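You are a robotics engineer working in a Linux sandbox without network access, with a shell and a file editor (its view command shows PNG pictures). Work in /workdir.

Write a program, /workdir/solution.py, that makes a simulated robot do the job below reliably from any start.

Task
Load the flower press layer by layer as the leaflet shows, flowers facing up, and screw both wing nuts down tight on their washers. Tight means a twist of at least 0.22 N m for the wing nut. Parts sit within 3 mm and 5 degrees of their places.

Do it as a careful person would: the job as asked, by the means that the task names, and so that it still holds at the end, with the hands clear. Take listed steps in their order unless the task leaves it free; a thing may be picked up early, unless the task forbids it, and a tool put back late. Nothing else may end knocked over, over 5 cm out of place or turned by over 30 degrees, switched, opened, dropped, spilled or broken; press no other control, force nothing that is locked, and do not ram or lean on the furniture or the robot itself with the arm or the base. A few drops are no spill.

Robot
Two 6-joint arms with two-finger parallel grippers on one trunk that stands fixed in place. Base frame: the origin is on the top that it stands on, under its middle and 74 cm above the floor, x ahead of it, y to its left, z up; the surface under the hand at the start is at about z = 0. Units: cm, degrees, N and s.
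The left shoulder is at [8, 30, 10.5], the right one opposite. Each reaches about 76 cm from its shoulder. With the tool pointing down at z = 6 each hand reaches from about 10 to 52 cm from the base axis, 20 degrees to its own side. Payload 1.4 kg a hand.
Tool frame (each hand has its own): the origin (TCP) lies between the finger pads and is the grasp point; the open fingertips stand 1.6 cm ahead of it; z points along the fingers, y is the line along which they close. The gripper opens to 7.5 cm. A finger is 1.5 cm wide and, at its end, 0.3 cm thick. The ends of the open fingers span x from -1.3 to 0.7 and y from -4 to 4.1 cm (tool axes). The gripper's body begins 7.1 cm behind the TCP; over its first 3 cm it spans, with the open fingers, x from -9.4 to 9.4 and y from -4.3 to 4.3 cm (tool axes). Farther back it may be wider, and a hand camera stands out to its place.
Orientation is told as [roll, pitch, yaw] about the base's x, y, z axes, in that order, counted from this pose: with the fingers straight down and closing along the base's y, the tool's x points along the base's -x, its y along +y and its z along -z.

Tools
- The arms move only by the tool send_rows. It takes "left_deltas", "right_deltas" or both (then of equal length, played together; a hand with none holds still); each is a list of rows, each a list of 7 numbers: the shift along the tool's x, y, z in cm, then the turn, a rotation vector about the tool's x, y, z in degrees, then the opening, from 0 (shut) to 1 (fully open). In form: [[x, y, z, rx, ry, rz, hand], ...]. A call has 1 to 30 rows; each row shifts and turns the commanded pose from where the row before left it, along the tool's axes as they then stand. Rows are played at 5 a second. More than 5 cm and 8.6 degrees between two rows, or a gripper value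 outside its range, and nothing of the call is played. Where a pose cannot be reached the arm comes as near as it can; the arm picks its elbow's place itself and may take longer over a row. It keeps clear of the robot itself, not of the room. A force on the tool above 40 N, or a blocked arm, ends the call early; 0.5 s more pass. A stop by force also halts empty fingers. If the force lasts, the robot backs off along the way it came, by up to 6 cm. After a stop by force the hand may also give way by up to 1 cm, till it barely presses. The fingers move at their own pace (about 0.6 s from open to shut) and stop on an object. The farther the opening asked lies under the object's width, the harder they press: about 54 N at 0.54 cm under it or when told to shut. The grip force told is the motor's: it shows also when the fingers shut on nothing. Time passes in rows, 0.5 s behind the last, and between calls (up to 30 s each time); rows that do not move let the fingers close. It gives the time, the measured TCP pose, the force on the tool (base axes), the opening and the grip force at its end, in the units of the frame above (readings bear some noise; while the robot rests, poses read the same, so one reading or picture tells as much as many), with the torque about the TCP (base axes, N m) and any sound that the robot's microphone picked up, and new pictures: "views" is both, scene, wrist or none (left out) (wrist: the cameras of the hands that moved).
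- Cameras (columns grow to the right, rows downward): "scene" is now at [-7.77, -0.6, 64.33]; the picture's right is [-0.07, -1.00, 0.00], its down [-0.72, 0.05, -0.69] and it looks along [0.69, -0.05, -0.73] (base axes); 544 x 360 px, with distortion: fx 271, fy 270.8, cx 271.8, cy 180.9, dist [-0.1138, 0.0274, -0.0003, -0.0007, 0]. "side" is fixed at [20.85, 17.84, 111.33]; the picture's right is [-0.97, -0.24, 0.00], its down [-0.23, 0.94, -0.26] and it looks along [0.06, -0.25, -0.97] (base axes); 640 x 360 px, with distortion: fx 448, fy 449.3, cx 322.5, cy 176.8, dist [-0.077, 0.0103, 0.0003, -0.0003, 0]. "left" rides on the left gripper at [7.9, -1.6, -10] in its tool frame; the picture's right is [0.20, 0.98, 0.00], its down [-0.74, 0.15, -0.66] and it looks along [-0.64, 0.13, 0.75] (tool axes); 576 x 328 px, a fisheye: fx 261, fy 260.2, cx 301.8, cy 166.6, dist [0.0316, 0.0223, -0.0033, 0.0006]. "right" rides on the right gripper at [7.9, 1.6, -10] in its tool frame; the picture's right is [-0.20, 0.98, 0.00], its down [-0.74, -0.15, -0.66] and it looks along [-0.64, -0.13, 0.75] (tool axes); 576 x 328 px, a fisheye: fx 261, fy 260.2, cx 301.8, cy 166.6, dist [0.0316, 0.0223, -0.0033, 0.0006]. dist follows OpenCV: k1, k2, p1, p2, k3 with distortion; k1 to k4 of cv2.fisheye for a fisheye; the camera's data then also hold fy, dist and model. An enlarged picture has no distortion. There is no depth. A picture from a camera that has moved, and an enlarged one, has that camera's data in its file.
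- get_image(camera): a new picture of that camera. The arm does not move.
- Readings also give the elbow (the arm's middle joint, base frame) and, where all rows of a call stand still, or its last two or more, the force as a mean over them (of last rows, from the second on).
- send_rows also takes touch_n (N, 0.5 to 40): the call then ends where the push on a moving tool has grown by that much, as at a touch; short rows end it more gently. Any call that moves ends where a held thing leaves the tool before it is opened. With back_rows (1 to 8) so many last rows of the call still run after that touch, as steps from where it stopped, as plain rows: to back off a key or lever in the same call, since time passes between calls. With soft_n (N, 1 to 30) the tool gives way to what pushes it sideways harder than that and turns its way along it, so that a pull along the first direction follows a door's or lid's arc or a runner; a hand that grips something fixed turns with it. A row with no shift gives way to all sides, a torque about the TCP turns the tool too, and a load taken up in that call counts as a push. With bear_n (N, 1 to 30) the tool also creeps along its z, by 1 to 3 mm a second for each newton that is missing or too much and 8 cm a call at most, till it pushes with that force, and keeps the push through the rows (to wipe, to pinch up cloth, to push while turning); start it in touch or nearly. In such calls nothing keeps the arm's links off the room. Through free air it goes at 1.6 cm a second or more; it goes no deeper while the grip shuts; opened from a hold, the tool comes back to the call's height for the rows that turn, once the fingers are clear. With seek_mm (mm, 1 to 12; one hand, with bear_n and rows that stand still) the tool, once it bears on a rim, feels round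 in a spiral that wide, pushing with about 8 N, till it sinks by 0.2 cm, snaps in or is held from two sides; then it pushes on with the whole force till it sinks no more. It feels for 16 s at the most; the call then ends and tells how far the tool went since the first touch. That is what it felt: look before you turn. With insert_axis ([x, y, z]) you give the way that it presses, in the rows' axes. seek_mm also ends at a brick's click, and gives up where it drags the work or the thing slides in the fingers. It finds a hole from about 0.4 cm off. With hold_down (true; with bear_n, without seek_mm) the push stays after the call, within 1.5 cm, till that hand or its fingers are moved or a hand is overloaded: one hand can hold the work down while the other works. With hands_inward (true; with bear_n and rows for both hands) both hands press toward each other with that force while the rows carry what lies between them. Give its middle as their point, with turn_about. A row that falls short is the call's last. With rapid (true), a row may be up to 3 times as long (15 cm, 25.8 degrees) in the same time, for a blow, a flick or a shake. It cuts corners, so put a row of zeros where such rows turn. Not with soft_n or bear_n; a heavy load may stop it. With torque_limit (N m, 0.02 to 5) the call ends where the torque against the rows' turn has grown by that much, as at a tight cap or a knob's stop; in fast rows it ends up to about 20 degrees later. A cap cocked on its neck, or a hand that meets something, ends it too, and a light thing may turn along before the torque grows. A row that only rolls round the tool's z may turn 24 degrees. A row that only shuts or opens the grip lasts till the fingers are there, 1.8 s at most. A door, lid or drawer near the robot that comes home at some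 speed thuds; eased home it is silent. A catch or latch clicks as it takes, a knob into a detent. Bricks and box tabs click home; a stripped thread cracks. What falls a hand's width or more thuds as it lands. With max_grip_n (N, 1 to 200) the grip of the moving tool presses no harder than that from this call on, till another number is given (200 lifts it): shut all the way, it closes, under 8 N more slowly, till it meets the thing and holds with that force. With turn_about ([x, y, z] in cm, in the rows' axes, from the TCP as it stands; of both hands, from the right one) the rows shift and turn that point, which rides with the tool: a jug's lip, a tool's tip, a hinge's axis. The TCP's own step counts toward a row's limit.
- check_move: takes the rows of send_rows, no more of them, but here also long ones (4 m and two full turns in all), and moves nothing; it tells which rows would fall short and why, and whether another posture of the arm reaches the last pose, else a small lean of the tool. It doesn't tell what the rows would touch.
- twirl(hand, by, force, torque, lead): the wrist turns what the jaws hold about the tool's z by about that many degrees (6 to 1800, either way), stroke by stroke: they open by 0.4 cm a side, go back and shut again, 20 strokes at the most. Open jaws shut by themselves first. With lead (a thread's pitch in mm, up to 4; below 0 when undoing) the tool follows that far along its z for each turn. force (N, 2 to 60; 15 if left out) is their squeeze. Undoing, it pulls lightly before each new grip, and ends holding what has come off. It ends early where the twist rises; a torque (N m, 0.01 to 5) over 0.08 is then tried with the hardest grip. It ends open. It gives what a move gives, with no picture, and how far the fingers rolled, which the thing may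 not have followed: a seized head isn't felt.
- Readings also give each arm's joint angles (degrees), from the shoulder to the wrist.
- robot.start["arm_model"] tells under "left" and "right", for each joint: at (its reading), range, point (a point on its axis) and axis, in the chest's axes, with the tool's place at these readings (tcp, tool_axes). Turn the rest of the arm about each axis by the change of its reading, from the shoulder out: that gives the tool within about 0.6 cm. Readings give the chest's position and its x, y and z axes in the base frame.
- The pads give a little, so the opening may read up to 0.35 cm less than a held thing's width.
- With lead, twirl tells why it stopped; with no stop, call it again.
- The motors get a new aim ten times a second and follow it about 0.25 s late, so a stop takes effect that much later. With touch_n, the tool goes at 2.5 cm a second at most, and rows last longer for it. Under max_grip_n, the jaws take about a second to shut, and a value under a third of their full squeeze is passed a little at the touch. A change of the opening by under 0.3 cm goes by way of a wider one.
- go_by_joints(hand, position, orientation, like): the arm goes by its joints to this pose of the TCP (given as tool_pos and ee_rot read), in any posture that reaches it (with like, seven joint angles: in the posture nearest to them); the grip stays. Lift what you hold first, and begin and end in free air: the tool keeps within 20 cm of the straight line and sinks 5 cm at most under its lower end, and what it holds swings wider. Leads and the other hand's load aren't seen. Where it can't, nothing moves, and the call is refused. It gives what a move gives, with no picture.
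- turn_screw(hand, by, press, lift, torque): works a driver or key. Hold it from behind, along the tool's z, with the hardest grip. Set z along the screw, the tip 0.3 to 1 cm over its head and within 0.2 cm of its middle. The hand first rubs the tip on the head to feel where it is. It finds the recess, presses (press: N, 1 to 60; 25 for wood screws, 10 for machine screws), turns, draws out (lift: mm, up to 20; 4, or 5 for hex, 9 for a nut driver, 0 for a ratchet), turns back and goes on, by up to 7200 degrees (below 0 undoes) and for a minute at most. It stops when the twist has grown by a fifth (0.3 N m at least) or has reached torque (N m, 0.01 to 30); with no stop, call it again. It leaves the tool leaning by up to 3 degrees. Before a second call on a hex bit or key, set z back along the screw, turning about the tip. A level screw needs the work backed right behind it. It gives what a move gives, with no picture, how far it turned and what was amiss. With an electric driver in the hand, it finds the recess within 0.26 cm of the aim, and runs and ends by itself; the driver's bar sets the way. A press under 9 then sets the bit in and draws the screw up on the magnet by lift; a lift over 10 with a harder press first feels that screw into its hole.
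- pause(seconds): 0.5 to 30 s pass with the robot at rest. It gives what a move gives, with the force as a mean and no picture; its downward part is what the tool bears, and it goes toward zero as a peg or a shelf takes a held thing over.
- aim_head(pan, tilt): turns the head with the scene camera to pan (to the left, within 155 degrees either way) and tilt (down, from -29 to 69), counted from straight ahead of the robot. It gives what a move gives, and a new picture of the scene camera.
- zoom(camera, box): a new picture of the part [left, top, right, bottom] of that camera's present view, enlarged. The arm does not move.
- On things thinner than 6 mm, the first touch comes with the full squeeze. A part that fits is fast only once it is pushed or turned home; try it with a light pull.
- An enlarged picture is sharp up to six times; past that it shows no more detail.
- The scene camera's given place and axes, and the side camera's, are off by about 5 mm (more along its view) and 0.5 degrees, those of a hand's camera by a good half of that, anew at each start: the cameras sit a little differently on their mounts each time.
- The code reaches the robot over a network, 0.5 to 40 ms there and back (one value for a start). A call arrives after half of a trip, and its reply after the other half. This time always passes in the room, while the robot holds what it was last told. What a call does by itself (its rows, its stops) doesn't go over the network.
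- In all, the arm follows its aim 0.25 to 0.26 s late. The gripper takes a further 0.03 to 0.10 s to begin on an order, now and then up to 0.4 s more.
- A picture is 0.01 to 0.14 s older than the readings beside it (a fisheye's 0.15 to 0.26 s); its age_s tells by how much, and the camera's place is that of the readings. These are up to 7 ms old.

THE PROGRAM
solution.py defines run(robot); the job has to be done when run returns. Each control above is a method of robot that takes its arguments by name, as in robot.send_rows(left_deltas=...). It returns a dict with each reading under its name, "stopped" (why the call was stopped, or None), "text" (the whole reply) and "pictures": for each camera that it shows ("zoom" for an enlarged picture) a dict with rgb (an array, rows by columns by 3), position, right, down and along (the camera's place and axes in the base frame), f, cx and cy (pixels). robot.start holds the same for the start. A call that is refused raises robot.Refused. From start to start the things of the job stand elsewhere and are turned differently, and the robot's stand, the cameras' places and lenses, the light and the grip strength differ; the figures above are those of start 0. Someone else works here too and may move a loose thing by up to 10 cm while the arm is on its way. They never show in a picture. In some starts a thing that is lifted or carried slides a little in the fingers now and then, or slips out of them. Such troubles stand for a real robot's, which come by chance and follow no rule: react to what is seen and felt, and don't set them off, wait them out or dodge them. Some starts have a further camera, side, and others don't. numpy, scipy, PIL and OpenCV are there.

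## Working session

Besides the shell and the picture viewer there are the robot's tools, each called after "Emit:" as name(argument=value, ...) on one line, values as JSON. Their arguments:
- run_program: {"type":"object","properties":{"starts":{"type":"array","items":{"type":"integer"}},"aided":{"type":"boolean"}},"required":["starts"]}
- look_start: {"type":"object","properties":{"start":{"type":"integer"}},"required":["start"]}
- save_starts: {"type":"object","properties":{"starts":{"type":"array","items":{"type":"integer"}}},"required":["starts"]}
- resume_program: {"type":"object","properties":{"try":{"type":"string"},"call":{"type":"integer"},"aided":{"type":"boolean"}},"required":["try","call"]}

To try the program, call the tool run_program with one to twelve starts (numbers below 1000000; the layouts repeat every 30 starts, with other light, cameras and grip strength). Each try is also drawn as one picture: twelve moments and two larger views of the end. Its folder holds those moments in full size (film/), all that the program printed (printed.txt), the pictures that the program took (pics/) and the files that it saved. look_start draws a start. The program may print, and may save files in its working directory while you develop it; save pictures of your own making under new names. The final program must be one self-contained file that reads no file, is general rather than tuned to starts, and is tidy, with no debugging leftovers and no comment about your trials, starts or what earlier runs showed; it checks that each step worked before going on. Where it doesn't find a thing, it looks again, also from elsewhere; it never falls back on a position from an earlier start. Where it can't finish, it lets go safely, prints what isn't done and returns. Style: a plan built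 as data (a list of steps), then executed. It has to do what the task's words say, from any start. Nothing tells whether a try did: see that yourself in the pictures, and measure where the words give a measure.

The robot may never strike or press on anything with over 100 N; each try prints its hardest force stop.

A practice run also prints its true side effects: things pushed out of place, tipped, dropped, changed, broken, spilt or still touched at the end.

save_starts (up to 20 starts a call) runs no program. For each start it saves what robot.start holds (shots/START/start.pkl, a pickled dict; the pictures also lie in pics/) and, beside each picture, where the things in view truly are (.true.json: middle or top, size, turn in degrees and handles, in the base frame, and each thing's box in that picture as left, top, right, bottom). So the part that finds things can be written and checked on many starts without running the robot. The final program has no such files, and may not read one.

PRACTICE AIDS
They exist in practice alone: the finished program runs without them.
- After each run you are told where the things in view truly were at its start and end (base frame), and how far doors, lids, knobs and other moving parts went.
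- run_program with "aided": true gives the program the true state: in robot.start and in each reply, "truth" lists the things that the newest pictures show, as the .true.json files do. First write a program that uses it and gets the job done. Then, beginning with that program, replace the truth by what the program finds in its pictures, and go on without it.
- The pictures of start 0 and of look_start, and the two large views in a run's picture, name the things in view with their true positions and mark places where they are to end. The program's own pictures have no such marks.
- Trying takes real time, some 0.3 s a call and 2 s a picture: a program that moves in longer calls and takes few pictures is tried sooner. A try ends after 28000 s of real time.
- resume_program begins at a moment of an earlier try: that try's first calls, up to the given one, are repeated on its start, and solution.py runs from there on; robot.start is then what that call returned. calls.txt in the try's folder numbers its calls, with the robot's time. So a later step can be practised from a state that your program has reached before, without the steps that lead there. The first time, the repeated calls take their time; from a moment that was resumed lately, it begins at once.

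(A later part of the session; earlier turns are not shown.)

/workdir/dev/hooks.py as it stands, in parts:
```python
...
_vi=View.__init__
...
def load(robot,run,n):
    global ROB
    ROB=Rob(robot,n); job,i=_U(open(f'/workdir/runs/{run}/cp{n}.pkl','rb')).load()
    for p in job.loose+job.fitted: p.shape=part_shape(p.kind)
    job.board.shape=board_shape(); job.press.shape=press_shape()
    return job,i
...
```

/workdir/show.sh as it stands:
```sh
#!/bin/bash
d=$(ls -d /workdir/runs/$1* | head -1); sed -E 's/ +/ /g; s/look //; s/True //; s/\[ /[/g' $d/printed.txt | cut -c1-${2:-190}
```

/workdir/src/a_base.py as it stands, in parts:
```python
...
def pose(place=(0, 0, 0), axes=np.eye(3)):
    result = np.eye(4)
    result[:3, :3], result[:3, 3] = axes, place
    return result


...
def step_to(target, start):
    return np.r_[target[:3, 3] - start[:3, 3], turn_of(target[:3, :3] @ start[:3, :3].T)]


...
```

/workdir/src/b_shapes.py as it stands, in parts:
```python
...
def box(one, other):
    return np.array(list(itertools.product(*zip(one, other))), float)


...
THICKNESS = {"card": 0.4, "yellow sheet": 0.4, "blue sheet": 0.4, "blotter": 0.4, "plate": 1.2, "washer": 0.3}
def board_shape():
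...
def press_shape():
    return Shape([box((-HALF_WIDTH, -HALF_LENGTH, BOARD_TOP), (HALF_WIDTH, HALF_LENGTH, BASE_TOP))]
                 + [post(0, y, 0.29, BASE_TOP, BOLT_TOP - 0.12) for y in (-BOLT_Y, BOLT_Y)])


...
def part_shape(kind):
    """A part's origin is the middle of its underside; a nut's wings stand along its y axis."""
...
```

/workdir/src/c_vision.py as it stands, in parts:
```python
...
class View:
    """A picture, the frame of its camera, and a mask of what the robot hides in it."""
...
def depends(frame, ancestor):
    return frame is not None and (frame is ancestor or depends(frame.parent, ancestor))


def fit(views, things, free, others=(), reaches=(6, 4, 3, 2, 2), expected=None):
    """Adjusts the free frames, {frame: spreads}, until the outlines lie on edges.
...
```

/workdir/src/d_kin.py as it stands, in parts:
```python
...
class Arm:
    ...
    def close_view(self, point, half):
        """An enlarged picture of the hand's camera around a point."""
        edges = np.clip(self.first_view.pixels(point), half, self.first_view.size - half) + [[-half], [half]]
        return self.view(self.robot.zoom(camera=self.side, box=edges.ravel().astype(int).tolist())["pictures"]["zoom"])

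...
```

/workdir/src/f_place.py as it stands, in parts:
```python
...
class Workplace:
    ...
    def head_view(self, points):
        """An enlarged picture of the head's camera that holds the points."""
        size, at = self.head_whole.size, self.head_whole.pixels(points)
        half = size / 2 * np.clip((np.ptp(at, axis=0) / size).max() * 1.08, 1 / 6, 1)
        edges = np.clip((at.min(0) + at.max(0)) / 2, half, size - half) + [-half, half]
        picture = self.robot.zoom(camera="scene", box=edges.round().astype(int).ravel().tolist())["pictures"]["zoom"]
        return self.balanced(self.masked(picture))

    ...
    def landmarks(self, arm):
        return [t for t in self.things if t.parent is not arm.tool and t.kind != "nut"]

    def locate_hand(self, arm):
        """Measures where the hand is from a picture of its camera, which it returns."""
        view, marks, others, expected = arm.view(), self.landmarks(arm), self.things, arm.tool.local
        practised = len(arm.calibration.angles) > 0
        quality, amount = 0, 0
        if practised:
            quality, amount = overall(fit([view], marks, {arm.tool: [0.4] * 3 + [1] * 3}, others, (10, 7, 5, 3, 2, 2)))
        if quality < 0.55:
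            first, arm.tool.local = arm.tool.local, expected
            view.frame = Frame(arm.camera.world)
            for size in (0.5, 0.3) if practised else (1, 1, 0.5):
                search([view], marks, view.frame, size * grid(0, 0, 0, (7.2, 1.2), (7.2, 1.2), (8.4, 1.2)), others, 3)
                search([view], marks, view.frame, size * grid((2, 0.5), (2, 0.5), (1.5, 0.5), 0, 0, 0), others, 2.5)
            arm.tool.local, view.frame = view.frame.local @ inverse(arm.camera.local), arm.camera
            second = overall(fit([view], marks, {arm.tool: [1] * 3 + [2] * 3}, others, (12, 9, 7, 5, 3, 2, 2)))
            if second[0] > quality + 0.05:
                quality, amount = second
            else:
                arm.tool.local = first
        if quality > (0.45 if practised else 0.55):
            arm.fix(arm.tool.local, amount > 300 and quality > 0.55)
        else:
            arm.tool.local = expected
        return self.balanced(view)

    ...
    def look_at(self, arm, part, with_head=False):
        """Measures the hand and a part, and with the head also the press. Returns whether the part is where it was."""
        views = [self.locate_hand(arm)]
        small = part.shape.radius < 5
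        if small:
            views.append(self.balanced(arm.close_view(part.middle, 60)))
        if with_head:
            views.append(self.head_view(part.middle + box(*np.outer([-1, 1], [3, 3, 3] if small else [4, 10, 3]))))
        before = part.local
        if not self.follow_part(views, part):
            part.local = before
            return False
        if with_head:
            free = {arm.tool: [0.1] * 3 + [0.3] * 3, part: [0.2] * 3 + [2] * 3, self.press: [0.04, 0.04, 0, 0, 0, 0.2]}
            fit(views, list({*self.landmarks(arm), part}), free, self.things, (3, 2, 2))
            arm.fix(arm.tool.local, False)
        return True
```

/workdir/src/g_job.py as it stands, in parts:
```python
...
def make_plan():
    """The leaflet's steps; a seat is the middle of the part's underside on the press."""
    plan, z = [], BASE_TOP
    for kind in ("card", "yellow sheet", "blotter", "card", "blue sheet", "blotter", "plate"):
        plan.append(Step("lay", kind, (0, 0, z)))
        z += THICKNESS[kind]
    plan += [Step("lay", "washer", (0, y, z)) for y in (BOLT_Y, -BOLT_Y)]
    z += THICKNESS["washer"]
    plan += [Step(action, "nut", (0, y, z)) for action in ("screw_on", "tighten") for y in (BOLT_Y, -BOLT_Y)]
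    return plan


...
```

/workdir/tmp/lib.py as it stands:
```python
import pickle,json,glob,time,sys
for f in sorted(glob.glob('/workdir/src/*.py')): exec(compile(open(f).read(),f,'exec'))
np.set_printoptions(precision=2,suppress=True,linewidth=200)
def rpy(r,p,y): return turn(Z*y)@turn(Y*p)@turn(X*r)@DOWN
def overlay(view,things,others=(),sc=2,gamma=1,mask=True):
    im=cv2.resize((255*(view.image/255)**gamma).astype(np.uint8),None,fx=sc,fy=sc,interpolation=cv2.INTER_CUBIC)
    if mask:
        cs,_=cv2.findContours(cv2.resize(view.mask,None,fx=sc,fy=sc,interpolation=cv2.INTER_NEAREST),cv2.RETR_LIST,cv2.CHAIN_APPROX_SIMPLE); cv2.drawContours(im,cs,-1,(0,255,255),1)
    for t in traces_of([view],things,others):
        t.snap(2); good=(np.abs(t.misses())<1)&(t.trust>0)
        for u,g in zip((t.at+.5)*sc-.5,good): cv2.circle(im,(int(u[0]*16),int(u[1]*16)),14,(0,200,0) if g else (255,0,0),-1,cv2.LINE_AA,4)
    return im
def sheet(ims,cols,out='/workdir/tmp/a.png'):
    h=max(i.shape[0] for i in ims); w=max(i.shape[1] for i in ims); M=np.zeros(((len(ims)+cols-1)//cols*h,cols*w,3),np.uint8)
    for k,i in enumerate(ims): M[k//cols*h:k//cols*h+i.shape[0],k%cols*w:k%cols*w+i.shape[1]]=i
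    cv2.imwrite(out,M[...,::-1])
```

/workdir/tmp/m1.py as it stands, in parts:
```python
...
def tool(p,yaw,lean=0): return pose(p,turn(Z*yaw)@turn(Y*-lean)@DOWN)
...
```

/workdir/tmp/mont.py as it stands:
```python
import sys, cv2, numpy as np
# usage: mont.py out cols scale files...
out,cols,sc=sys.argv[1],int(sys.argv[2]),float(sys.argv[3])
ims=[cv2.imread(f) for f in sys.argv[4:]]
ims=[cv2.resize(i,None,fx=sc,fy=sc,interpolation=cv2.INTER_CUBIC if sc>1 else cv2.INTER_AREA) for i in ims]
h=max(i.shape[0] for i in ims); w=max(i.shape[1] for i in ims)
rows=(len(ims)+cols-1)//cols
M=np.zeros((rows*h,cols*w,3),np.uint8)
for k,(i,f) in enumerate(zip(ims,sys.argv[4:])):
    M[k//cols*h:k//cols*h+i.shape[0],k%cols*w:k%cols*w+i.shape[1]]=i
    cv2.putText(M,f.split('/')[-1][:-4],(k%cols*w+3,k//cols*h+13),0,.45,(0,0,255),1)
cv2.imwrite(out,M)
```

Emit:
resume_program(try="011_start5", call=307, aided=true)

```text
start 5: the program ran to its end; ended at 538 s after 163 calls; force stops 0; side effects: none; picture: runs/015_start5/film.png
truly, at the start (base frame, cm): press card middle [30.7, 22.5, 2.8], turned -90.0 degrees; yellow flower sheet middle [38.9, -28.5, 2.8], turned -90.0 degrees; white blotter middle [38.9, 22.5, 2.8], turned -90.0 degrees; press card middle [22.5, -28.5, 2.8], turned -90.0 degrees; blue flower sheet middle [22.5, 22.5, 2.8], turned -90.0 degrees; white blotter middle [47.1, 22.5, 2.8], turned -90.0 degrees; press plate middle [30.7, -28.5, 3.2], turned -90.0 degrees; press washer middle [26.5, 0.0, 2.9], turned -90.0 degrees; press washer middle [26.5, -6.0, 2.9], turned -90.0 degrees; wing nut middle [22.9, 6.4, 2.9], turned 24.0 degrees; wing nut middle [21.0, -8.1, 2.9], turned -61.0 degrees; flower press leaflet middle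 [63.0, 27.0, 13.3], turned -90.0 degrees; yellow painting shirt middle [62.1, -18.9, 3.8], its own corners (two of the hem, then the upper outer ends) [[64.4, -15.9, 0.5], [63.4, -21.7, 0.5], [65.3, -28.4, 0.5], [57.8, -13.9, 0.5]], the middle of its top edge [61.7, -22.4, 6.4], 18% lying open; washing basket middle [62.7, -20.0, 3.0], turned -90.0 degrees; press base middle [37.5, -3.0, 5.1], turned -90.0 degrees; drawing board middle [34.5, -3.0, 1.5], turned -90.0 degrees
truly, at the end (base frame, cm): press card middle [37.4, -3.0, 4.0], turned -90.0 degrees; yellow flower sheet middle [37.4, -3.1, 4.4], turned -90.0 degrees; white blotter middle [37.5, -3.0, 4.8], turned -90.0 degrees; press card middle [37.5, -3.1, 5.2], turned -90.0 degrees; blue flower sheet middle [37.3, -2.9, 5.6], turned -90.0 degrees; white blotter middle [37.5, -2.9, 5.9], turned -90.0 degrees; press plate middle [37.4, -3.1, 6.7], turned -90.0 degrees; press washer middle [37.5, 4.3, 7.5], turned -91.0 degrees; press washer middle [37.5, -10.4, 7.5], turned -90.0 degrees; wing nut middle [22.9, 6.4, 2.9], turned 24.0 degrees; wing nut middle [21.0, -8.1, 2.9], turned -61.0 degrees; press base middle [37.4, -3.0, 5.1], turned -90.0 degrees; drawing board middle [34.5, -3.0, 1.5], turned -90.0 degrees; yellow painting shirt middle [62.1, -18.9, 3.8], its own corners (two of the hem, then the upper outer ends) [[64.4, -15.9, 0.5], [63.4, -21.7, 0.5], [65.3, -28.4, 0.5], [57.8, -13.9, 0.5]], the middle of its top edge [61.7, -22.4, 6.4], 18% lying open; flower press leaflet middle [63.0, 27.0, 13.3], turned -90.0 degrees; washing basket middle [62.7, -20.0, 3.0], turned -90.0 degrees
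-0.06  7.35  8.72] tilt 0.5 bolt [0.1  0.22] err [-0.16  0.05  0.07] press [-0.13 -0.03 -0.12]
[407] look l washer True o[  0.9 895.4] p0.81 tool [-0.01 -0.08 -0.08  0.13 -0.1   0.03] part [-0.14  7.2   8.81] tilt 0.52 bolt [0.08 0.31] err [-0.14  0.01  0.16] press [-0.13 -0.03 -0.14]
[412] look l washer True o[  0.9  890.21] p0.76 tool [ 0.06  0.08  0.1  -0.06 -0.08 -0.06] part [-0.09  7.41  8.76] tilt 0.67 bolt [0.14 0.26] err [-0.09  0.1   0.11] press [-0.13 -0.03 -0.14]
[416] look l washer True o[  0.89 899.63] p0.51 tool [ 0.01 -0.06  0.02 -0.25 -0.12 -0.06] part [-0.11  7.14  8.22] tilt 0.61 bolt [ 0.13 -0.28] err [-0.11 -0.06  0.27] press [-0.14 -0.03 -0.19]
[418] grip (3.59,) 3.59 0.0
[422] look l washer True o[  0.9  936.48] p0.56 tool [ 0.14 -0.18  0.19 -0.35 -0.56 -0.12] part [0.01 7.26 7.29] tilt 1.34 bolt [ 0.13 -1.21] err [ 0.01 -0.05 -0.06] press [-0.13 -0.02 -0.09]
[422] CHECKPOINT 8 t 153.55
[427] look r washer True o[   0.59 1122.12] p0.67 tool [ 0.04 -0.27 -0.04 -1.47 -0.97  0.02] part [-11.28  -2.74   2.8 ] tilt 1.08 bolt  err [-0.28  0.26  0.05] press 
[432] look r washer True o[  0.81 886.82] p0.69 tool [ 0.15 -0.41  0.05  0.    0.71 -0.19] part [-11.18  -3.09   2.81] tilt 0.44 bolt  err [-0.18 -0.09  0.06] press 
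[435] grip (0, 30) 2.11 27.1
[440] look r washer True o[  0.77 903.39] p0.78 tool [-0.02 -0.18  0.21  0.12  0.62  0.04] part [-0.16 -7.52  9.81] tilt 0.31 bolt [0.21 1.31] err [-0.36 -0.02  0.06] press [-0.12 -0.01 -0.1 ]
[444] look r washer True o[  0.73 902.  ] p0.61 tool [ 0.17  0.05  0.38  0.35 -0.46 -0.01] part [ 0.   -7.25  9.36] tilt 0.65 bolt [0.14 0.86] err [-0.2   0.05  0.51] press [-0.11 -0.   -0.09]
[452] look r washer True o[  0.91 894.14] p0.7 tool [-0.05 -0.1  -0.25 -0.13  0.68 -0.37] part [-0.19 -7.43  8.6 ] tilt 0.25 bolt [0.14 0.1 ] err [-0.19 -0.13  0.25] press [-0.13  0.01 -0.08]
[460] look r washer True o[  0.9  890.65] p0.76 tool [ 0.02  0.04 -0.03 -0.16  0.04  0.03] part [-0.11 -7.23  8.66] tilt 0.43 bolt [0.06 0.16] err [-0.11 -0.03  0.21] press [-0.13  0.01 -0.04]
[464] look r washer True o[  0.9  905.99] p0.66 tool [ 0.07  0.   -0.02  0.31 -0.29  0.07] part [-0.03 -7.26  7.9 ] tilt 0.84 bolt [ 0.1 -0.6] err [-0.03  0.04  0.25] press [-0.13  0.01  0.03]
[466] grip (3.59,) 3.59 0.0
[470] look r washer True o[  0.89 931.4 ] p0.55 tool [ 0.28  0.01  0.06  0.25 -0.13 -0.17] part [-0.03 -7.39  7.32] tilt 1.37 bolt [ 0.15 -1.18] err [-0.03  0.01 -0.03] press [-0.13  0.01 -0.06]
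[470] CHECKPOINT 9 t 226.13
```

```bash
cd /workdir && ./show.sh 015 | head -22; ls runs/015_start5/o*.jpg | xargs -n1 basename | tr '\n' ' '; python3 tmp/mont.py tmp/a.png 1 0.85 runs/015_start5/o0407_wash.jpg runs/015_start5/o0427_wash.jpg runs/015_start5/o0452_wash.jpg
```

```text
[312] l washer o[0.84 1187.46] p0.64 tool [0.01 0.62 0.21 0.63 -0.78 0.26] part [-11.22 3.16 2.83] tilt 0.64 bolt err [-0.22 0.15 0.08] press 
[316] l washer o[0.77 981.83] p0.65 tool [0.06 0.05 0.04 -0.02 0.3 0.04] part [-11.19 3.17 2.81] tilt 0.6 bolt err [-0.19 0.17 0.06] press 
[319] grip (0, 30) 2.11 25.9
[324] l washer o[0.93 890.11] p0.71 tool [0.12 -0.42 0.06 0.33 -0.13 0.22] part [-0.13 6.86 9.31] tilt 0.52 bolt [0.42 0.81] err [-0.13 0.17 0.16] press [-0.14 -0.01 -0.17]
[329] l washer o[0.91 891.83] p0.74 tool [0.03 -0.06 -0.09 -0.14 0.06 0.15] part [-0.11 7.15 8.65] tilt 0.26 bolt [0.13 0.15] err [-0.11 0.05 0.1 ] press [-0.15 -0.02 -0.14]
[333] l washer o[0.92 892.03] p0.75 tool [-0.05 0.01 -0.03 0.05 0.07 -0.13] part [-0.18 7.23 8.76] tilt 0.58 bolt [0.08 0.26] err [-0.18 0.03 0.11] press [-0.15 -0.02 -0.19]
[337] l washer o[0.91 888.22] p0.73 tool [-0. -0.02 0.02 0.01 0.17 -0.11] part [-0.09 7.22 8.84] tilt 0.44 bolt [0.07 0.34] err [-0.19 0.02 0.19] press [-0.13 -0.02 -0.13]
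[341] l washer o[0.9 898.08] p0.56 tool [0.1 -0.13 0.12 -0.41 -0.47 -0.07] part [0.05 7.21 8.71] tilt 1.13 bolt [0.18 0.21] err [-0.05 -0.09 0.26] press [-0.14 -0.02 -0.19]
[346] l washer o[0.91 893.59] p0.78 tool [-0.06 0.11 -0.02 0.18 0.15 0.15] part [-0.2 7.44 9.5 ] tilt 0.56 bolt [0.18 1. ] err [-0.2 0.14 0.15] press [-0.15 -0.02 -0.18]
[350] l washer o[0.91 893.29] p0.77 tool [0.03 -0.06 -0.05 0. -0. -0.05] part [-0.09 7.27 8.72] tilt 0.27 bolt [0.02 0.22] err [-0.09 0.07 0.07] press [-0.14 -0.02 -0.19]
[354] l washer o[0.91 898.3 ] p0.61 tool [0.04 0.01 0.08 -0.22 -0.16 -0.04] part [-0.05 7.22 8.34] tilt 0.56 bolt [0.09 -0.16] err [-0.05 -0.08 0.19] press [-0.15 -0.02 -0.18]
[359] l washer o[0.93 878.54] p0.82 tool [-0.04 0.03 -0.2 0.26 0.36 -0.02] part [-0.2 7.22 9.7 ] tilt 2.09 bolt [0.1 1.2] err [-0.3 -0.08 0.15] press [-0.14 -0.02 -0.1 ]
[363] l washer o[0.92 903.91] p0.74 tool [-0.05 0.05 0.13 -0.02 -0.04 0.08] part [-0.12 7.41 8.78] tilt 1.88 bolt [0.14 0.28] err [-0.22 0.11 0.23] press [-0.13 -0.02 -0.11]
[367] l washer o[0.92 887.41] p0.7 tool [0.04 -0.02 0.02 0. -0.09 -0.01] part [-0.09 7.29 8.78] tilt 0.45 bolt [0.03 0.28] err [-0.19 0.09 0.13] press [-0.13 -0.02 -0.1 ]
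[371] l washer o[0.91 898.92] p0.49 tool [0.04 -0.08 0.01 -0.26 -0.18 -0.03] part [0.05 7.18 8.67] tilt 1.02 bolt [0.2 0.17] err [-0.05 -0.02 0.22] press [-0.14 -0.02 -0.18]
[376] l washer o[0.92 885.8 ] p0.76 tool [-0.04 0.09 -0.1 0.35 0.26 0.09] part [-0.18 7.36 9.56] tilt 1.05 bolt [0.1 1.06] err [-0.18 0.06 0.11] press [-0.15 -0.02 -0.09]
[380] l washer o[0.9 896.19] p0.8 tool [-0.04 -0.01 0. -0.05 0.04 -0.13] part [-0.26 7.25 8.83] tilt 0.57 bolt [0.13 0.33] err [-0.26 -0.05 0.18] press [-0.15 -0.02 -0.16]
[385] l washer o[0.9 894.51] p0.75 tool [0.08 0.02 0.1 -0.06 -0.25 0.1 ] part [-0.02 7.41 8.88] tilt 1.43 bolt [0.16 0.38] err [-0.13 0.11 0.13] press [-0.13 -0.02 -0.13]
[389] l washer o[0.91 892.35] p0.67 tool [-0.04 0.01 -0.02 -0. 0.07 -0. ] part [-0.18 7.27 8.7 ] tilt 0.26 bolt [0.05 0.2 ] err [-0.18 0.17 0.15] press [-0.15 -0.02 -0.11]
[393] l washer o[0.93 897.42] p0.55 tool [0.07 -0.11 0.05 -0.21 -0.18 -0.1 ] part [-0.08 7.05 8.72] tilt 1.2 bolt [0.23 0.22] err [-0.08 -0.05 0.27] press [-0.15 -0.02 -0.19]
[398] l washer o[0.92 887.03] p0.77 tool [-0.05 0.05 -0.11 0.27 0.32 0.14] part [-0.17 7.34 9.53] tilt 0.71 bolt [0.08 1.03] err [-0.17 0.04 0.18] press [-0.15 -0.03 -0.15]
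[402] l washer o[0.91 893.7 ] p0.81 tool [0. 0.03 0.02 -0.08 0.01 -0.03] part [-0.06 7.35 8.72] tilt 0.5 bolt [0.1 0.22] err [-0.16 0.05 0.07] press [-0.13 -0.03 -0.12]
o0312_wash.jpg o0316_wash.jpg o0324_wash.jpg o0329_wash.jpg o0333_wash.jpg o0337_wash.jpg o0341_wash.jpg o0346_wash.jpg o0350_wash.jpg o0354_wash.jpg o0359_wash.jpg o0363_wash.jpg o0367_wash.jpg o0371_wash.jpg o0376_wash.jpg o0380_wash.jpg o0385_wash.jpg o0389_wash.jpg o0393_wash.jpg o0398_wash.jpg o0402_wash.jpg o0407_wash.jpg o0412_wash.jpg o0416_wash.jpg o0422_wash.jpg o0427_wash.jpg o0432_wash.jpg o0440_wash.jpg o0444_wash.jpg o0452_wash.jpg o0460_wash.jpg o0464_wash.jpg o0470_wash.jpg 
```

View /workdir/tmp/a.png

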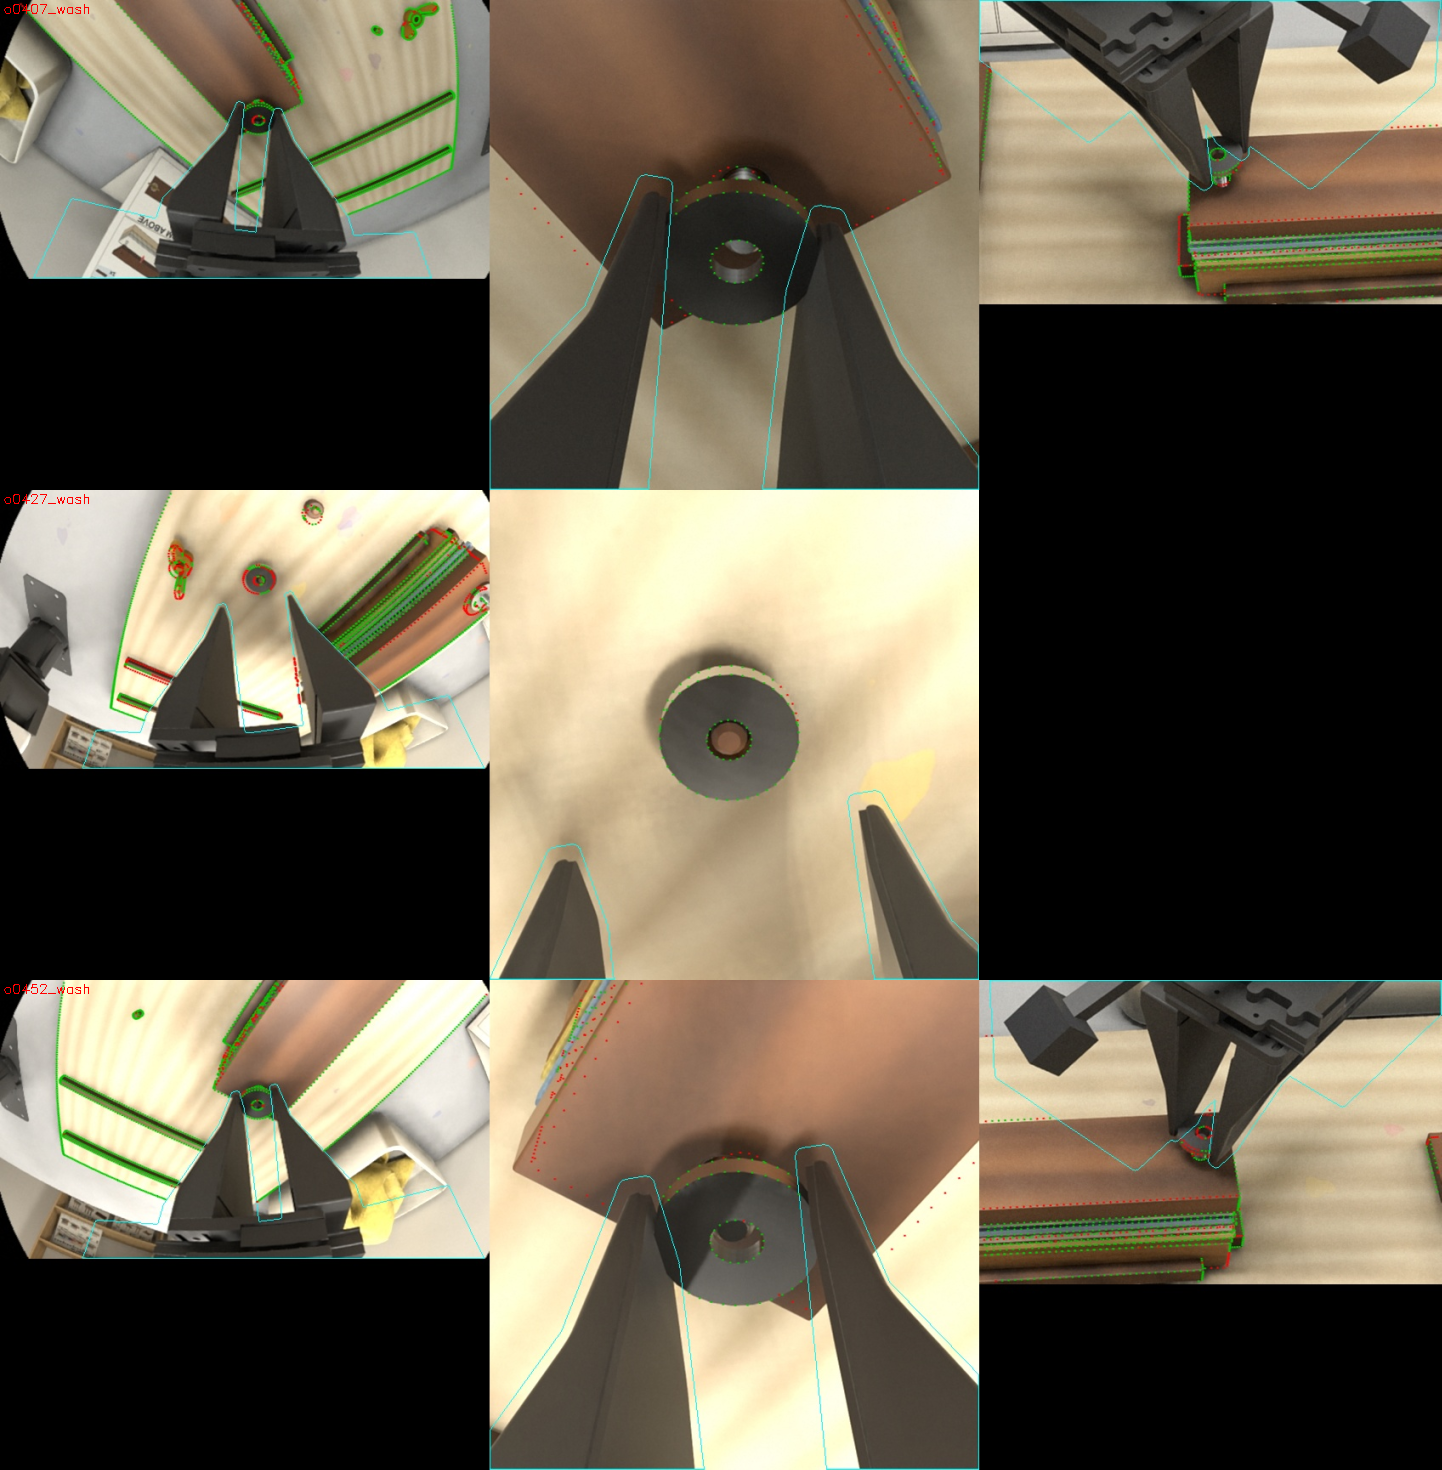

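```bash
cd /workdir && cat > tmp/rep.py <<'E'
exec(open('/workdir/tmp/lib.py').read())
import io
NM={'press card':'card','yellow flower sheet':'yellow sheet','blue flower sheet':'blue sheet','white blotter':'blotter','press plate':'plate','press washer':'washer','wing nut':'nut'}
class Mock:
    def nxt(s,**k):
        p=s.pics.pop(0); return {'pictures':{k:{**v,'rgb':cv2.imdecode(v['rgb'],1)} for k,v in p.items()}}
    get_image=zoom=nxt
M=Mock()
class _U(pickle.Unpickler):
    def persistent_load(s,i): return M if i=='rob' else None if i=='big' else globals()[i]
NEW=[]; _vi=View.__init__
def _init(s,*a): _vi(s,*a); NEW.append(s)
View.__init__=_init
def get(f):
    b,pics,T=pickle.load(open(f,'rb')); M.pics=list(pics); job,arm,part,a=_U(io.BytesIO(b)).load(); NEW.clear()
    for p in job.loose+job.fitted: p.shape=part_shape(p.kind)
    job.board.shape=board_shape(); job.press.shape=press_shape()
    return job,arm,part,a,T
def terr(job,p,T): return min([p.middle+job.c-t['centre'] for t in T if NM.get(t['name'])==p.kind] or [np.full(3,9.)],key=length)
Q=[]
for _n in ('overall','pin_down','match_nut'):
    def _mk(f,n):
        def g(*a,**k): r=f(*a,**k); Q.append(n[0]+str(np.round(r if n!='overall' else r[0],2))); return r
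        return g
    globals()[_n]=_mk(globals()[_n],_n)
def qs(): s=' '.join(Q); Q.clear(); return s
E
cat > tmp/r1.py <<'E'
exec(open('/workdir/tmp/rep.py').read())
E=[]; ims=[]; carry_on=None
for f in sorted(glob.glob('runs/015_start5/look*.pkl')):
    job,arm,part,a,T=get(f)
    if carry_on is None:
        job.press.local=pose([-0.05,0,0])
        for k,p in enumerate(job.fitted): p.local=pose([0,0,3.8+0.39*k]) if p.kind!='washer' else p.local
    else:
        job.press.local=carry_on[0]; job.head.local=carry_on[2]
        for p,l in zip(job.fitted,carry_on[1]): p.local=l
    t=time.time(); r=job.look_at(arm,part,*a); e=terr(job,part,T); E.append(e); carry_on=(job.press.local,[p.local for p in job.fitted],job.head.local)
    print(f[-8:-4],r,qs(),'err',e,'press',step_to(job.press.local,pose())[[0,1,5]],'plate',job.fitted[6].place,'inhand',part.local[:3,3] if part.parent else '',round(time.time()-t,1))
    if f[-7:-4] in sys.argv[1:]: ims+=[overlay(v,job.things,job.things,1) for v in NEW[:3]]+[np.zeros((9,9,3),np.uint8)]*(3-len(NEW))
print(np.mean(E,0),np.std(E,0))
if ims: sheet(ims,3)
E
python3 - <<'E'
def sub(f,a,b,n=1):
    s=open(f).read(); assert s.count(a)>=1,(f,a); open(f,'w').write(s.replace(a,b,n))
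sub('/workdir/src/f_place.py','''        return [t for t in self.things if t.parent is not arm.tool and t.kind != "nut"]
''','''        """The board, the press, the top of its stack, and the strips that lie about."""
        strips = [part for part in self.loose if part.shape.radius > 5 and part.parent is not arm.tool]
        return [self.board, self.press] + [part for part in self.fitted if part.shape.radius > 5][-1:] + strips
''')
sub('/workdir/src/f_place.py','if quality < 0.55:\n            first','if quality < 0.75:\n            first')
sub('/workdir/src/f_place.py','''            free = {arm.tool: [0.1] * 3 + [0.3] * 3, part: [0.2] * 3 + [2] * 3, self.press: [0.04, 0.04, 0, 0, 0, 0.2]}
            fit(views, list({*self.landmarks(arm), part}), free, self.things, (3, 2, 2))
''','''            marks = self.landmarks(arm)
            free = {mark: [0.05, 0.05, 0, 0, 0, 0.3] for mark in marks if depends(mark, self.press)}
            free |= {arm.tool: [0.1] * 3 + [0.3] * 3, part: [0.2] * 3 + [2] * 3}
            fit(views, list(dict.fromkeys(marks + [part])), free, self.things, (5, 4, 3, 2, 2), {self.press: pose()})
''')
sub('/workdir/src/g_job.py','''        z += THICKNESS[kind]
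''','''        z += THICKNESS[kind] - 0.01
''')
E
python3 tmp/r1.py 407 427 452
```

```text
0312 True o0.86 p0.64 err [-0.2   0.23  0.13] press [-0.05  0.    0.  ] plate [-0.05  0.    6.14] inhand  1.2
0316 True o0.81 p0.65 err [-0.2   0.23  0.08] press [-0.05  0.    0.  ] plate [-0.05  0.    6.14] inhand  0.9
0324 True o0.91 p0.6 err [-0.17  0.13  0.19] press [-0.11 -0.04 -0.23] plate [-0.19 -0.08  6.14] inhand [0.2  0.01 1.11] 2.0
0329 True o0.96 p0.68 err [-0.2  -0.05  0.19] press [-0.11 -0.03 -0.24] plate [-0.2  -0.09  6.14] inhand [ 0.27 -0.    1.01] 1.5
0333 True o0.96 p0.75 err [-0.24 -0.04  0.18] press [-0.1  -0.03 -0.18] plate [-0.19 -0.09  6.14] inhand [ 0.3  -0.01  0.97] 0.5
0337 True o0.95 p0.76 err [-0.25 -0.01  0.25] press [-0.09 -0.03 -0.09] plate [-0.17 -0.08  6.14] inhand [ 0.31 -0.02  0.95] 0.6
0341 True o0.96 p0.65 err [-0.08 -0.06  0.13] press [-0.1  -0.04 -0.3 ] plate [-0.21 -0.04  6.14] inhand [0.13 0.03 1.21] 1.1
0346 True o0.93 p0.76 err [-0.28  0.03  0.25] press [-0.1  -0.04 -0.18] plate [-0.2  -0.09  6.14] inhand [0.26 0.   1.03] 0.5
0350 True o0.96 p0.83 err [-0.15  0.03  0.12] press [-0.09 -0.03 -0.12] plate [-0.18 -0.08  6.14] inhand [0.23 0.   1.06] 0.5
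0354 True o0.94 p0.63 err [-0.06 -0.04  0.04] press [-0.1  -0.04 -0.27] plate [-0.21 -0.09  6.14] inhand [0.12 0.03 1.22] 1.1
0359 True o0.93 p0.77 err [-0.35 -0.1   0.19] press [-0.1  -0.03 -0.12] plate [-0.18 -0.08  6.14] inhand [ 0.38 -0.02  0.86] 1.1
0363 True o0.92 p0.74 err [-0.31  0.02  0.3 ] press [-0.09 -0.03 -0.15] plate [-0.18 -0.09  6.14] inhand [ 0.27 -0.    1.01] 0.7
0367 True o0.94 p0.76 err [-0.29 -0.    0.22] press [-0.09 -0.03 -0.2 ] plate [-0.2  -0.09  6.14] inhand [0.24 0.   1.05] 0.5
0371 True o0.96 p0.52 err [-0.08 -0.02  0.11] press [-0.1  -0.04 -0.25] plate [-0.21 -0.05  6.14] inhand [0.13 0.03 1.21] 1.2
0376 True o0.92 p0.83 err [-0.28 -0.08  0.26] press [-0.1  -0.04 -0.11] plate [-0.19 -0.09  6.14] inhand [ 0.35 -0.02  0.9 ] 1.1
0380 True o0.94 p0.79 err [-0.31 -0.08  0.23] press [-0.11 -0.04 -0.23] plate [-0.19 -0.09  6.14] inhand [ 0.34 -0.02  0.92] 0.6
0385 True o0.96 p0.73 err [-0.23  0.02  0.23] press [-0.09 -0.03 -0.27] plate [-0.2  -0.09  6.14] inhand [0.24 0.01 1.05] 0.5
0389 True o0.94 p0.7 err [-0.26  0.11  0.21] press [-0.1  -0.03 -0.23] plate [-0.2  -0.09  6.14] inhand [0.21 0.01 1.1 ] 1.1
0393 True o0.97 p0.66 err [-0.09  0.    0.11] press [-0.1  -0.04 -0.26] plate [-0.21 -0.08  6.14] inhand [0.12 0.03 1.21] 1.1
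0398 True o0.92 p0.89 err [-0.25 -0.04  0.28] press [-0.1  -0.04 -0.18] plate [-0.19 -0.09  6.14] inhand [ 0.32 -0.01  0.95] 0.7
0402 True o0.95 p0.86 err [-0.25 -0.04  0.17] press [-0.09 -0.04 -0.25] plate [-0.19 -0.09  6.14] inhand [ 0.26 -0.    1.02] 0.5
0407 True o0.95 p0.79 err [-0.22 -0.02  0.22] press [-0.09 -0.04 -0.34] plate [-0.19 -0.09  6.14] inhand [ 0.29 -0.01  0.98] 0.6
0412 True o0.94 p0.76 err [-0.14  0.08  0.12] press [ 0.04 -0.02  0.09] plate [-0.17 -0.08  6.14] inhand [0.2  0.01 1.11] 0.5
0416 True o0.97 p0.59 err [-0.06  0.04  0.03] press [ 0.09 -0.    0.1 ] plate [-0.18 -0.05  6.14] inhand [0.08 0.04 1.27] 1.2
0422 True o0.96 p0.67 err [ 0.01 -0.07  0.16] press [ 0.11 -0.    0.33] plate [-0.18 -0.04  6.14] inhand  1.2
0427 True o0.39 o0.64 p0.68 err [-0.3  -0.2   0.03] press [ 0.11 -0.    0.33] plate [-0.18 -0.04  6.14] inhand  1.8
0432 True o0.78 p0.68 err [-0.13 -0.09  0.08] press [ 0.11 -0.    0.33] plate [-0.18 -0.04  6.14] inhand  0.7
0440 True o0.92 p0.81 err [-0.24  0.1   0.19] press [ 0.13 -0.05 -0.02] plate [-0.16 -0.08  6.14] inhand [0.08 0.04 1.09] 0.5
0444 True o0.95 p0.6 err [-0.05  0.02  0.44] press [ 0.13 -0.05 -0.11] plate [-0.17 -0.07  6.14] inhand [-0.04  0.02  1.25] 1.2
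0452 True o0.93 p0.74 err [-0.24 -0.01  0.3 ] press [ 0.12 -0.02 -0.25] plate [-0.18 -0.07  6.14] inhand [-0.01  0.02  1.21] 0.6
0460 True o0.94 p0.73 err [-0.15 -0.01  0.24] press [ 0.12 -0.03 -0.12] plate [-0.18 -0.07  6.14] inhand [-0.    0.03  1.19] 0.8
0464 True o0.92 p0.58 err [ 0.03 -0.05  0.03] press [ 0.13 -0.03 -0.13] plate [-0.18 -0.06  6.14] inhand [-0.11  0.01  1.33] 1.1
0470 True o0.93 p0.63 err [ 0.08 -0.03 -0.12] press [ 0.11 -0.06 -0.35] plate [-0.2  -0.06  6.14] inhand  1.1
[-0.18  0.    0.17] [0.11 0.09 0.1 ]
```

View /workdir/tmp/a.png

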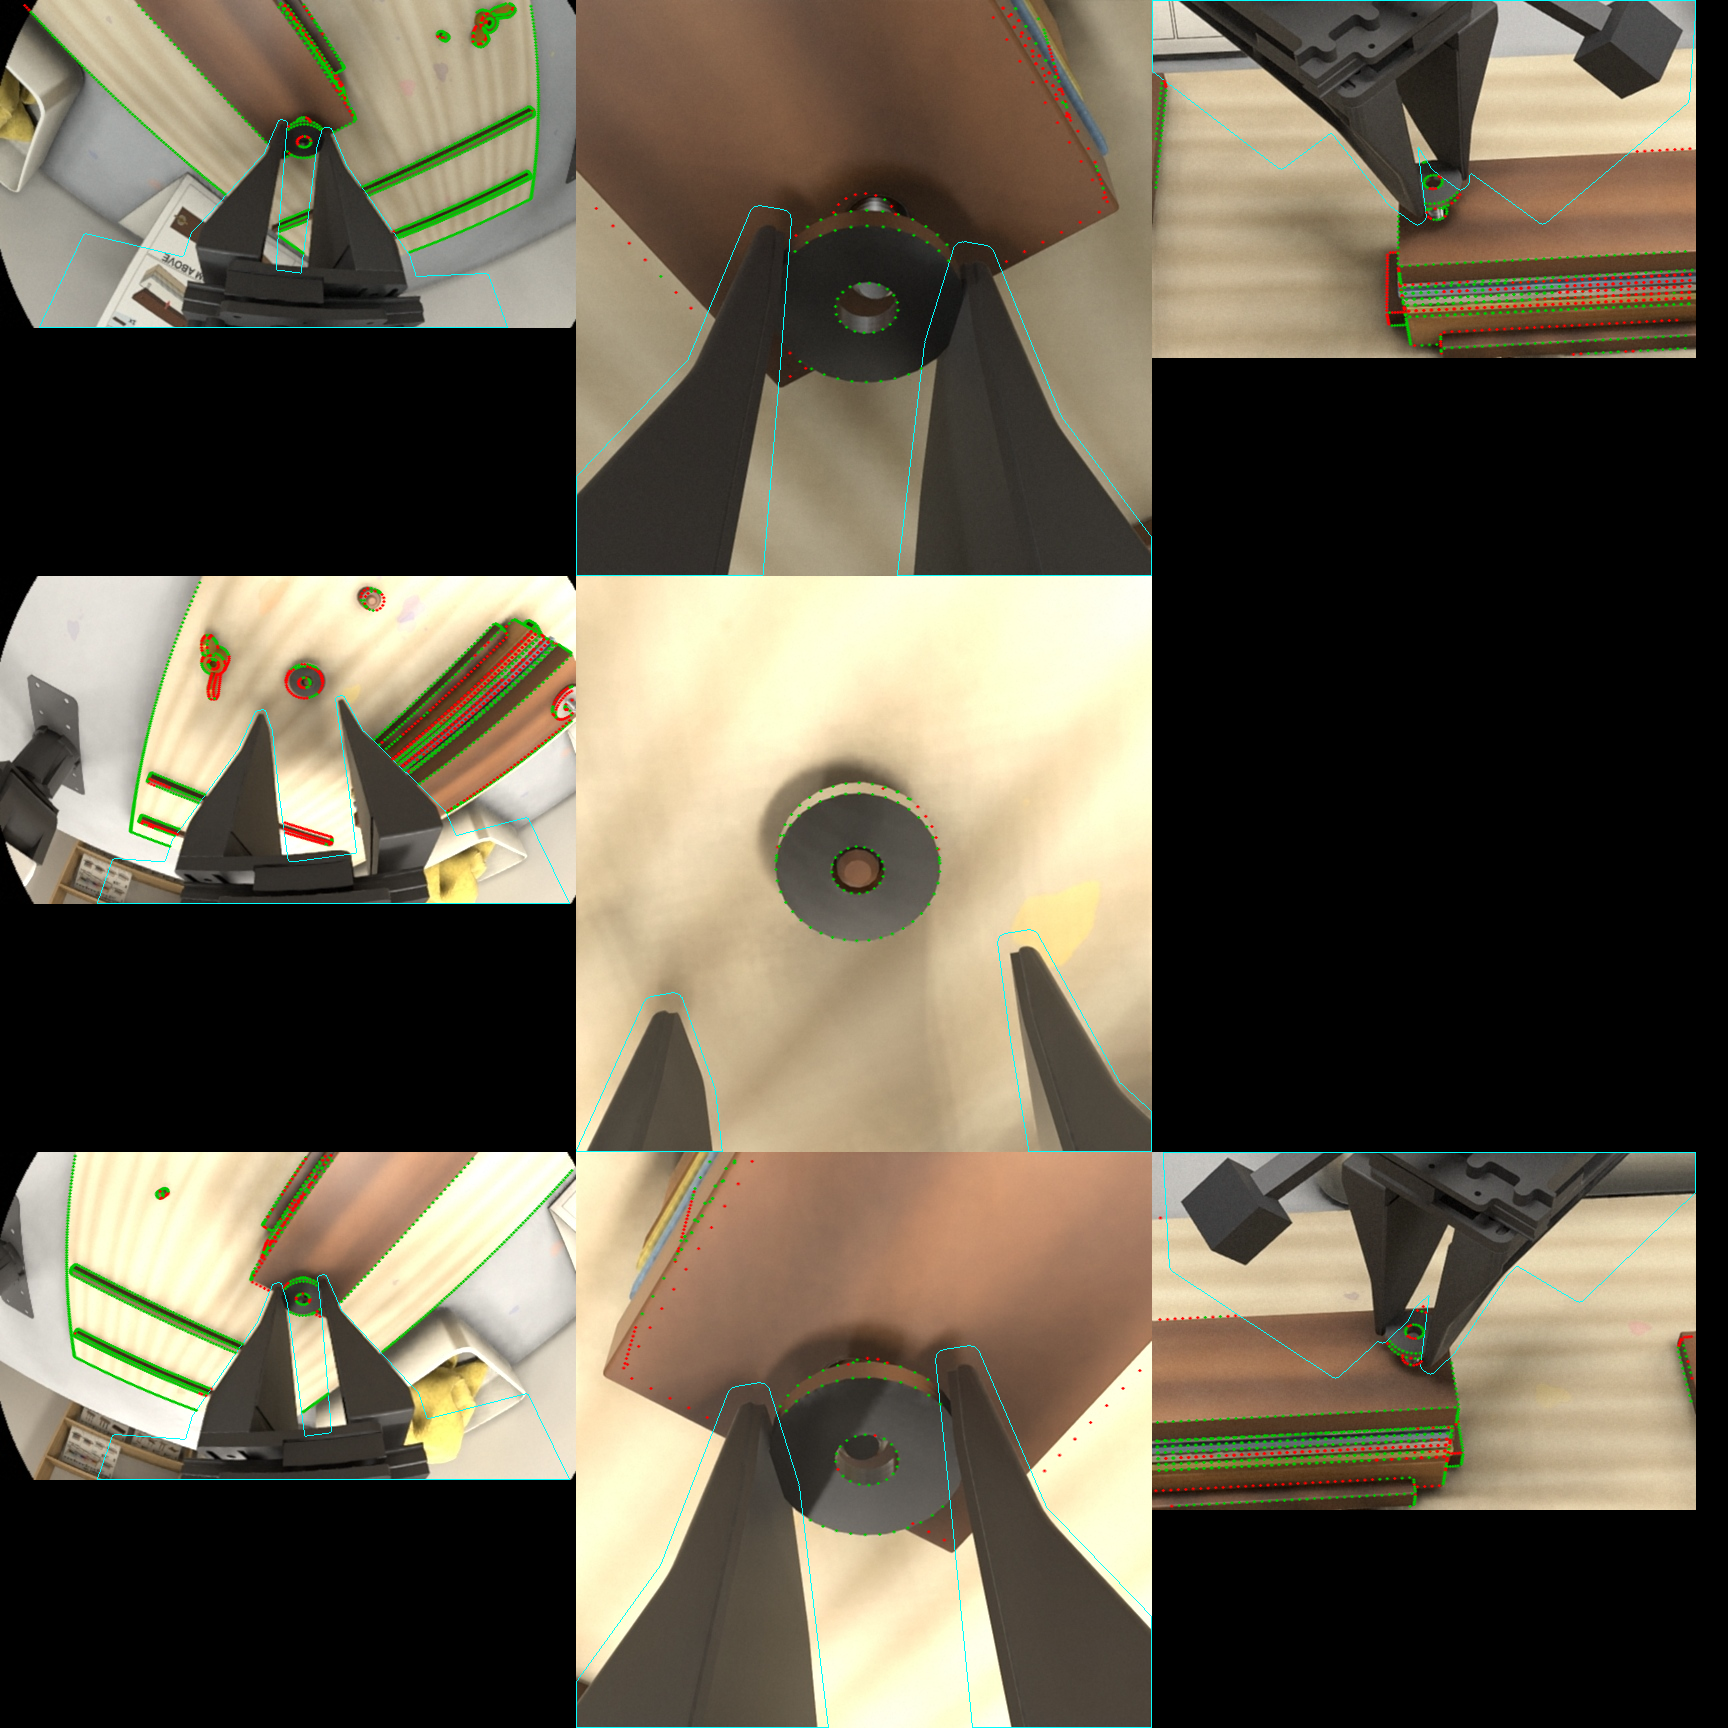

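```bash
cd /workdir && cat > tmp/r2.py <<'E'
exec(open('/workdir/tmp/rep.py').read())
for f in sorted(glob.glob('runs/015_start5/look*.pkl'))[2:]:
    job,arm,part,a,T=get(f)
    if not part.parent: continue
    job.press.local=pose([-0.05,0,0])
    for k,p in enumerate(job.fitted): p.local=pose([0,0,3.8+0.39*k]) if p.kind!='washer' else p.local
    v=job.locate_hand(arm); z=arm.close_view(part.middle,60); h=job.head_view(part.middle+box([-3]*3,[3]*3))
    q=fit([z],[part],{part:[1]*3+[5]*3},job.things,(8,6,4,3,2,2,2))[part][0]
    print(f[-8:-4],qs(),round(q,2),'inhand',part.local[:3,3],part.local[:2,2],'err',terr(job,part,T),'tool',arm.tool.place)
E
python3 tmp/r2.py
```

```text
0324 o0.91 0.82 inhand [0.19 0.01 1.12] [-0.01  0.01] err [-0.06  0.18  0.18] tool [ 0.09  7.   10.44]
0329 o0.88 0.8 inhand [0.21 0.01 1.1 ] [-0.01  0.01] err [-0.04  0.09  0.09] tool [0.12 7.31 9.74]
0333 o0.89 0.83 inhand [0.2  0.01 1.11] [-0.01  0.01] err [-0.08  0.11  0.03] tool [0.07 7.42 9.79]
0337 o0.88 0.7 inhand [0.21 0.01 1.1 ] [-0.02  0.01] err [-0.11  0.13  0.1 ] tool [0.14 7.44 9.85]
0341 o0.9 0.75 inhand [0.21 0.01 1.1 ] [-0.02  0.01] err [ 0.01 -0.05  0.24] tool [0.24 7.37 9.79]
0346 o0.9 0.93 inhand [0.21 0.01 1.1 ] [-0.02  0.01] err [-0.12  0.14  0.17] tool [ 0.03  7.55 10.62]
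0350 o0.88 0.83 inhand [0.21 0.01 1.1 ] [-0.01  0.01] err [-0.03  0.1   0.08] tool [0.12 7.43 9.83]
0354 o0.88 0.76 inhand [0.2  0.01 1.1 ] [-0.01  0.01] err [ 0.01 -0.07  0.17] tool [0.16 7.36 9.42]
0359 o0.89 0.93 inhand [0.21 0.01 1.09] [-0.02  0.01] err [-0.16  0.06 -0.05] tool [ 0.1   7.48 10.6 ]
0363 o0.91 0.79 inhand [0.21 0.01 1.09] [-0.02  0.01] err [-0.17  0.11  0.22] tool [0.05 7.52 9.87]
0367 o0.88 0.83 inhand [0.21 0.01 1.09] [-0.02  0.01] err [-0.14  0.09  0.17] tool [0.11 7.41 9.91]
0371 o0.89 0.71 inhand [0.21 0.01 1.09] [-0.02  0.01] err [-0.   -0.02  0.24] tool [0.24 7.32 9.78]
0376 o0.89 0.93 inhand [0.21 0.01 1.09] [-0.02  0.01] err [-0.09  0.09  0.06] tool [ 0.07  7.51 10.61]
0380 o0.88 0.94 inhand [0.2  0.01 1.1 ] [-0.01  0.01] err [-0.14  0.07  0.04] tool [0.01 7.48 9.8 ]
0385 o0.88 0.86 inhand [0.22 0.01 1.08] [-0.02  0.01] err [-0.09  0.09  0.18] tool [ 0.16  7.5  10.02]
0389 o0.87 0.89 inhand [0.21 0.01 1.1 ] [-0.02  0.01] err [-0.13  0.16  0.2 ] tool [0.03 7.37 9.85]
0393 o0.88 0.76 inhand [0.21 0.01 1.09] [-0.01  0.01] err [-0.   -0.01  0.23] tool [0.15 7.23 9.78]
0398 o0.9 0.93 inhand [0.21 0.01 1.1 ] [-0.02  0.01] err [-0.07  0.1   0.13] tool [ 0.08  7.51 10.58]
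0402 o0.87 0.87 inhand [0.21 0.01 1.09] [-0.02  0.01] err [-0.12  0.05  0.1 ] tool [0.13 7.47 9.84]
0407 o0.89 0.92 inhand [0.2  0.01 1.11] [-0.01  0.01] err [-0.06  0.1   0.08] tool [0.09 7.41 9.84]
0412 o0.87 0.88 inhand [0.2  0.01 1.1 ] [-0.01  0.01] err [-0.04  0.1   0.11] tool [0.1  7.51 9.87]
0416 o0.87 0.77 inhand [0.21 0.01 1.09] [-0.02  0.01] err [-0.04 -0.01  0.22] tool [0.11 7.32 9.26]
0440 o0.91 0.94 inhand [0.01 0.03 1.19] [-0.01 -0.  ] err [-0.13  0.01  0.09] tool [ 0.08 -7.52 11.03]
0444 o0.94 0.78 inhand [-0.01  0.03  1.21] [-0. -0.] err [0.03 0.07 0.49] tool [ 0.22 -7.25 10.54]
0452 o0.89 0.89 inhand [0.01 0.03 1.18] [-0.01 -0.01] err [-0.16 -0.02  0.35] tool [-0.16 -7.34  9.87]
0460 o0.9 0.89 inhand [0.   0.03 1.18] [-0.   -0.01] err [-0.07 -0.02  0.26] tool [-0.06 -7.24  9.88]
0464 o0.89 0.88 inhand [0.   0.03 1.17] [-0.   -0.02] err [0.06 0.08 0.2 ] tool [ 0.06 -7.24  9.03]
```

```bash
cd /workdir && cat > tmp/r3.py <<'E'
exec(open('/workdir/tmp/rep.py').read())
ims=[]
for n in (324,346,422,440):
    b,pics,T=pickle.load(open(f'runs/015_start5/look{n:04d}.pkl','rb')); im=cv2.imdecode(pics[1]['zoom']['rgb'],1)
    ims.append(cv2.resize((255*(im[:420]/255)**0.55).astype(np.uint8),None,fx=1.3,fy=1.3,interpolation=cv2.INTER_CUBIC))
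sheet(ims,2)
E
python3 tmp/r3.py
```

```text
(no output)
```

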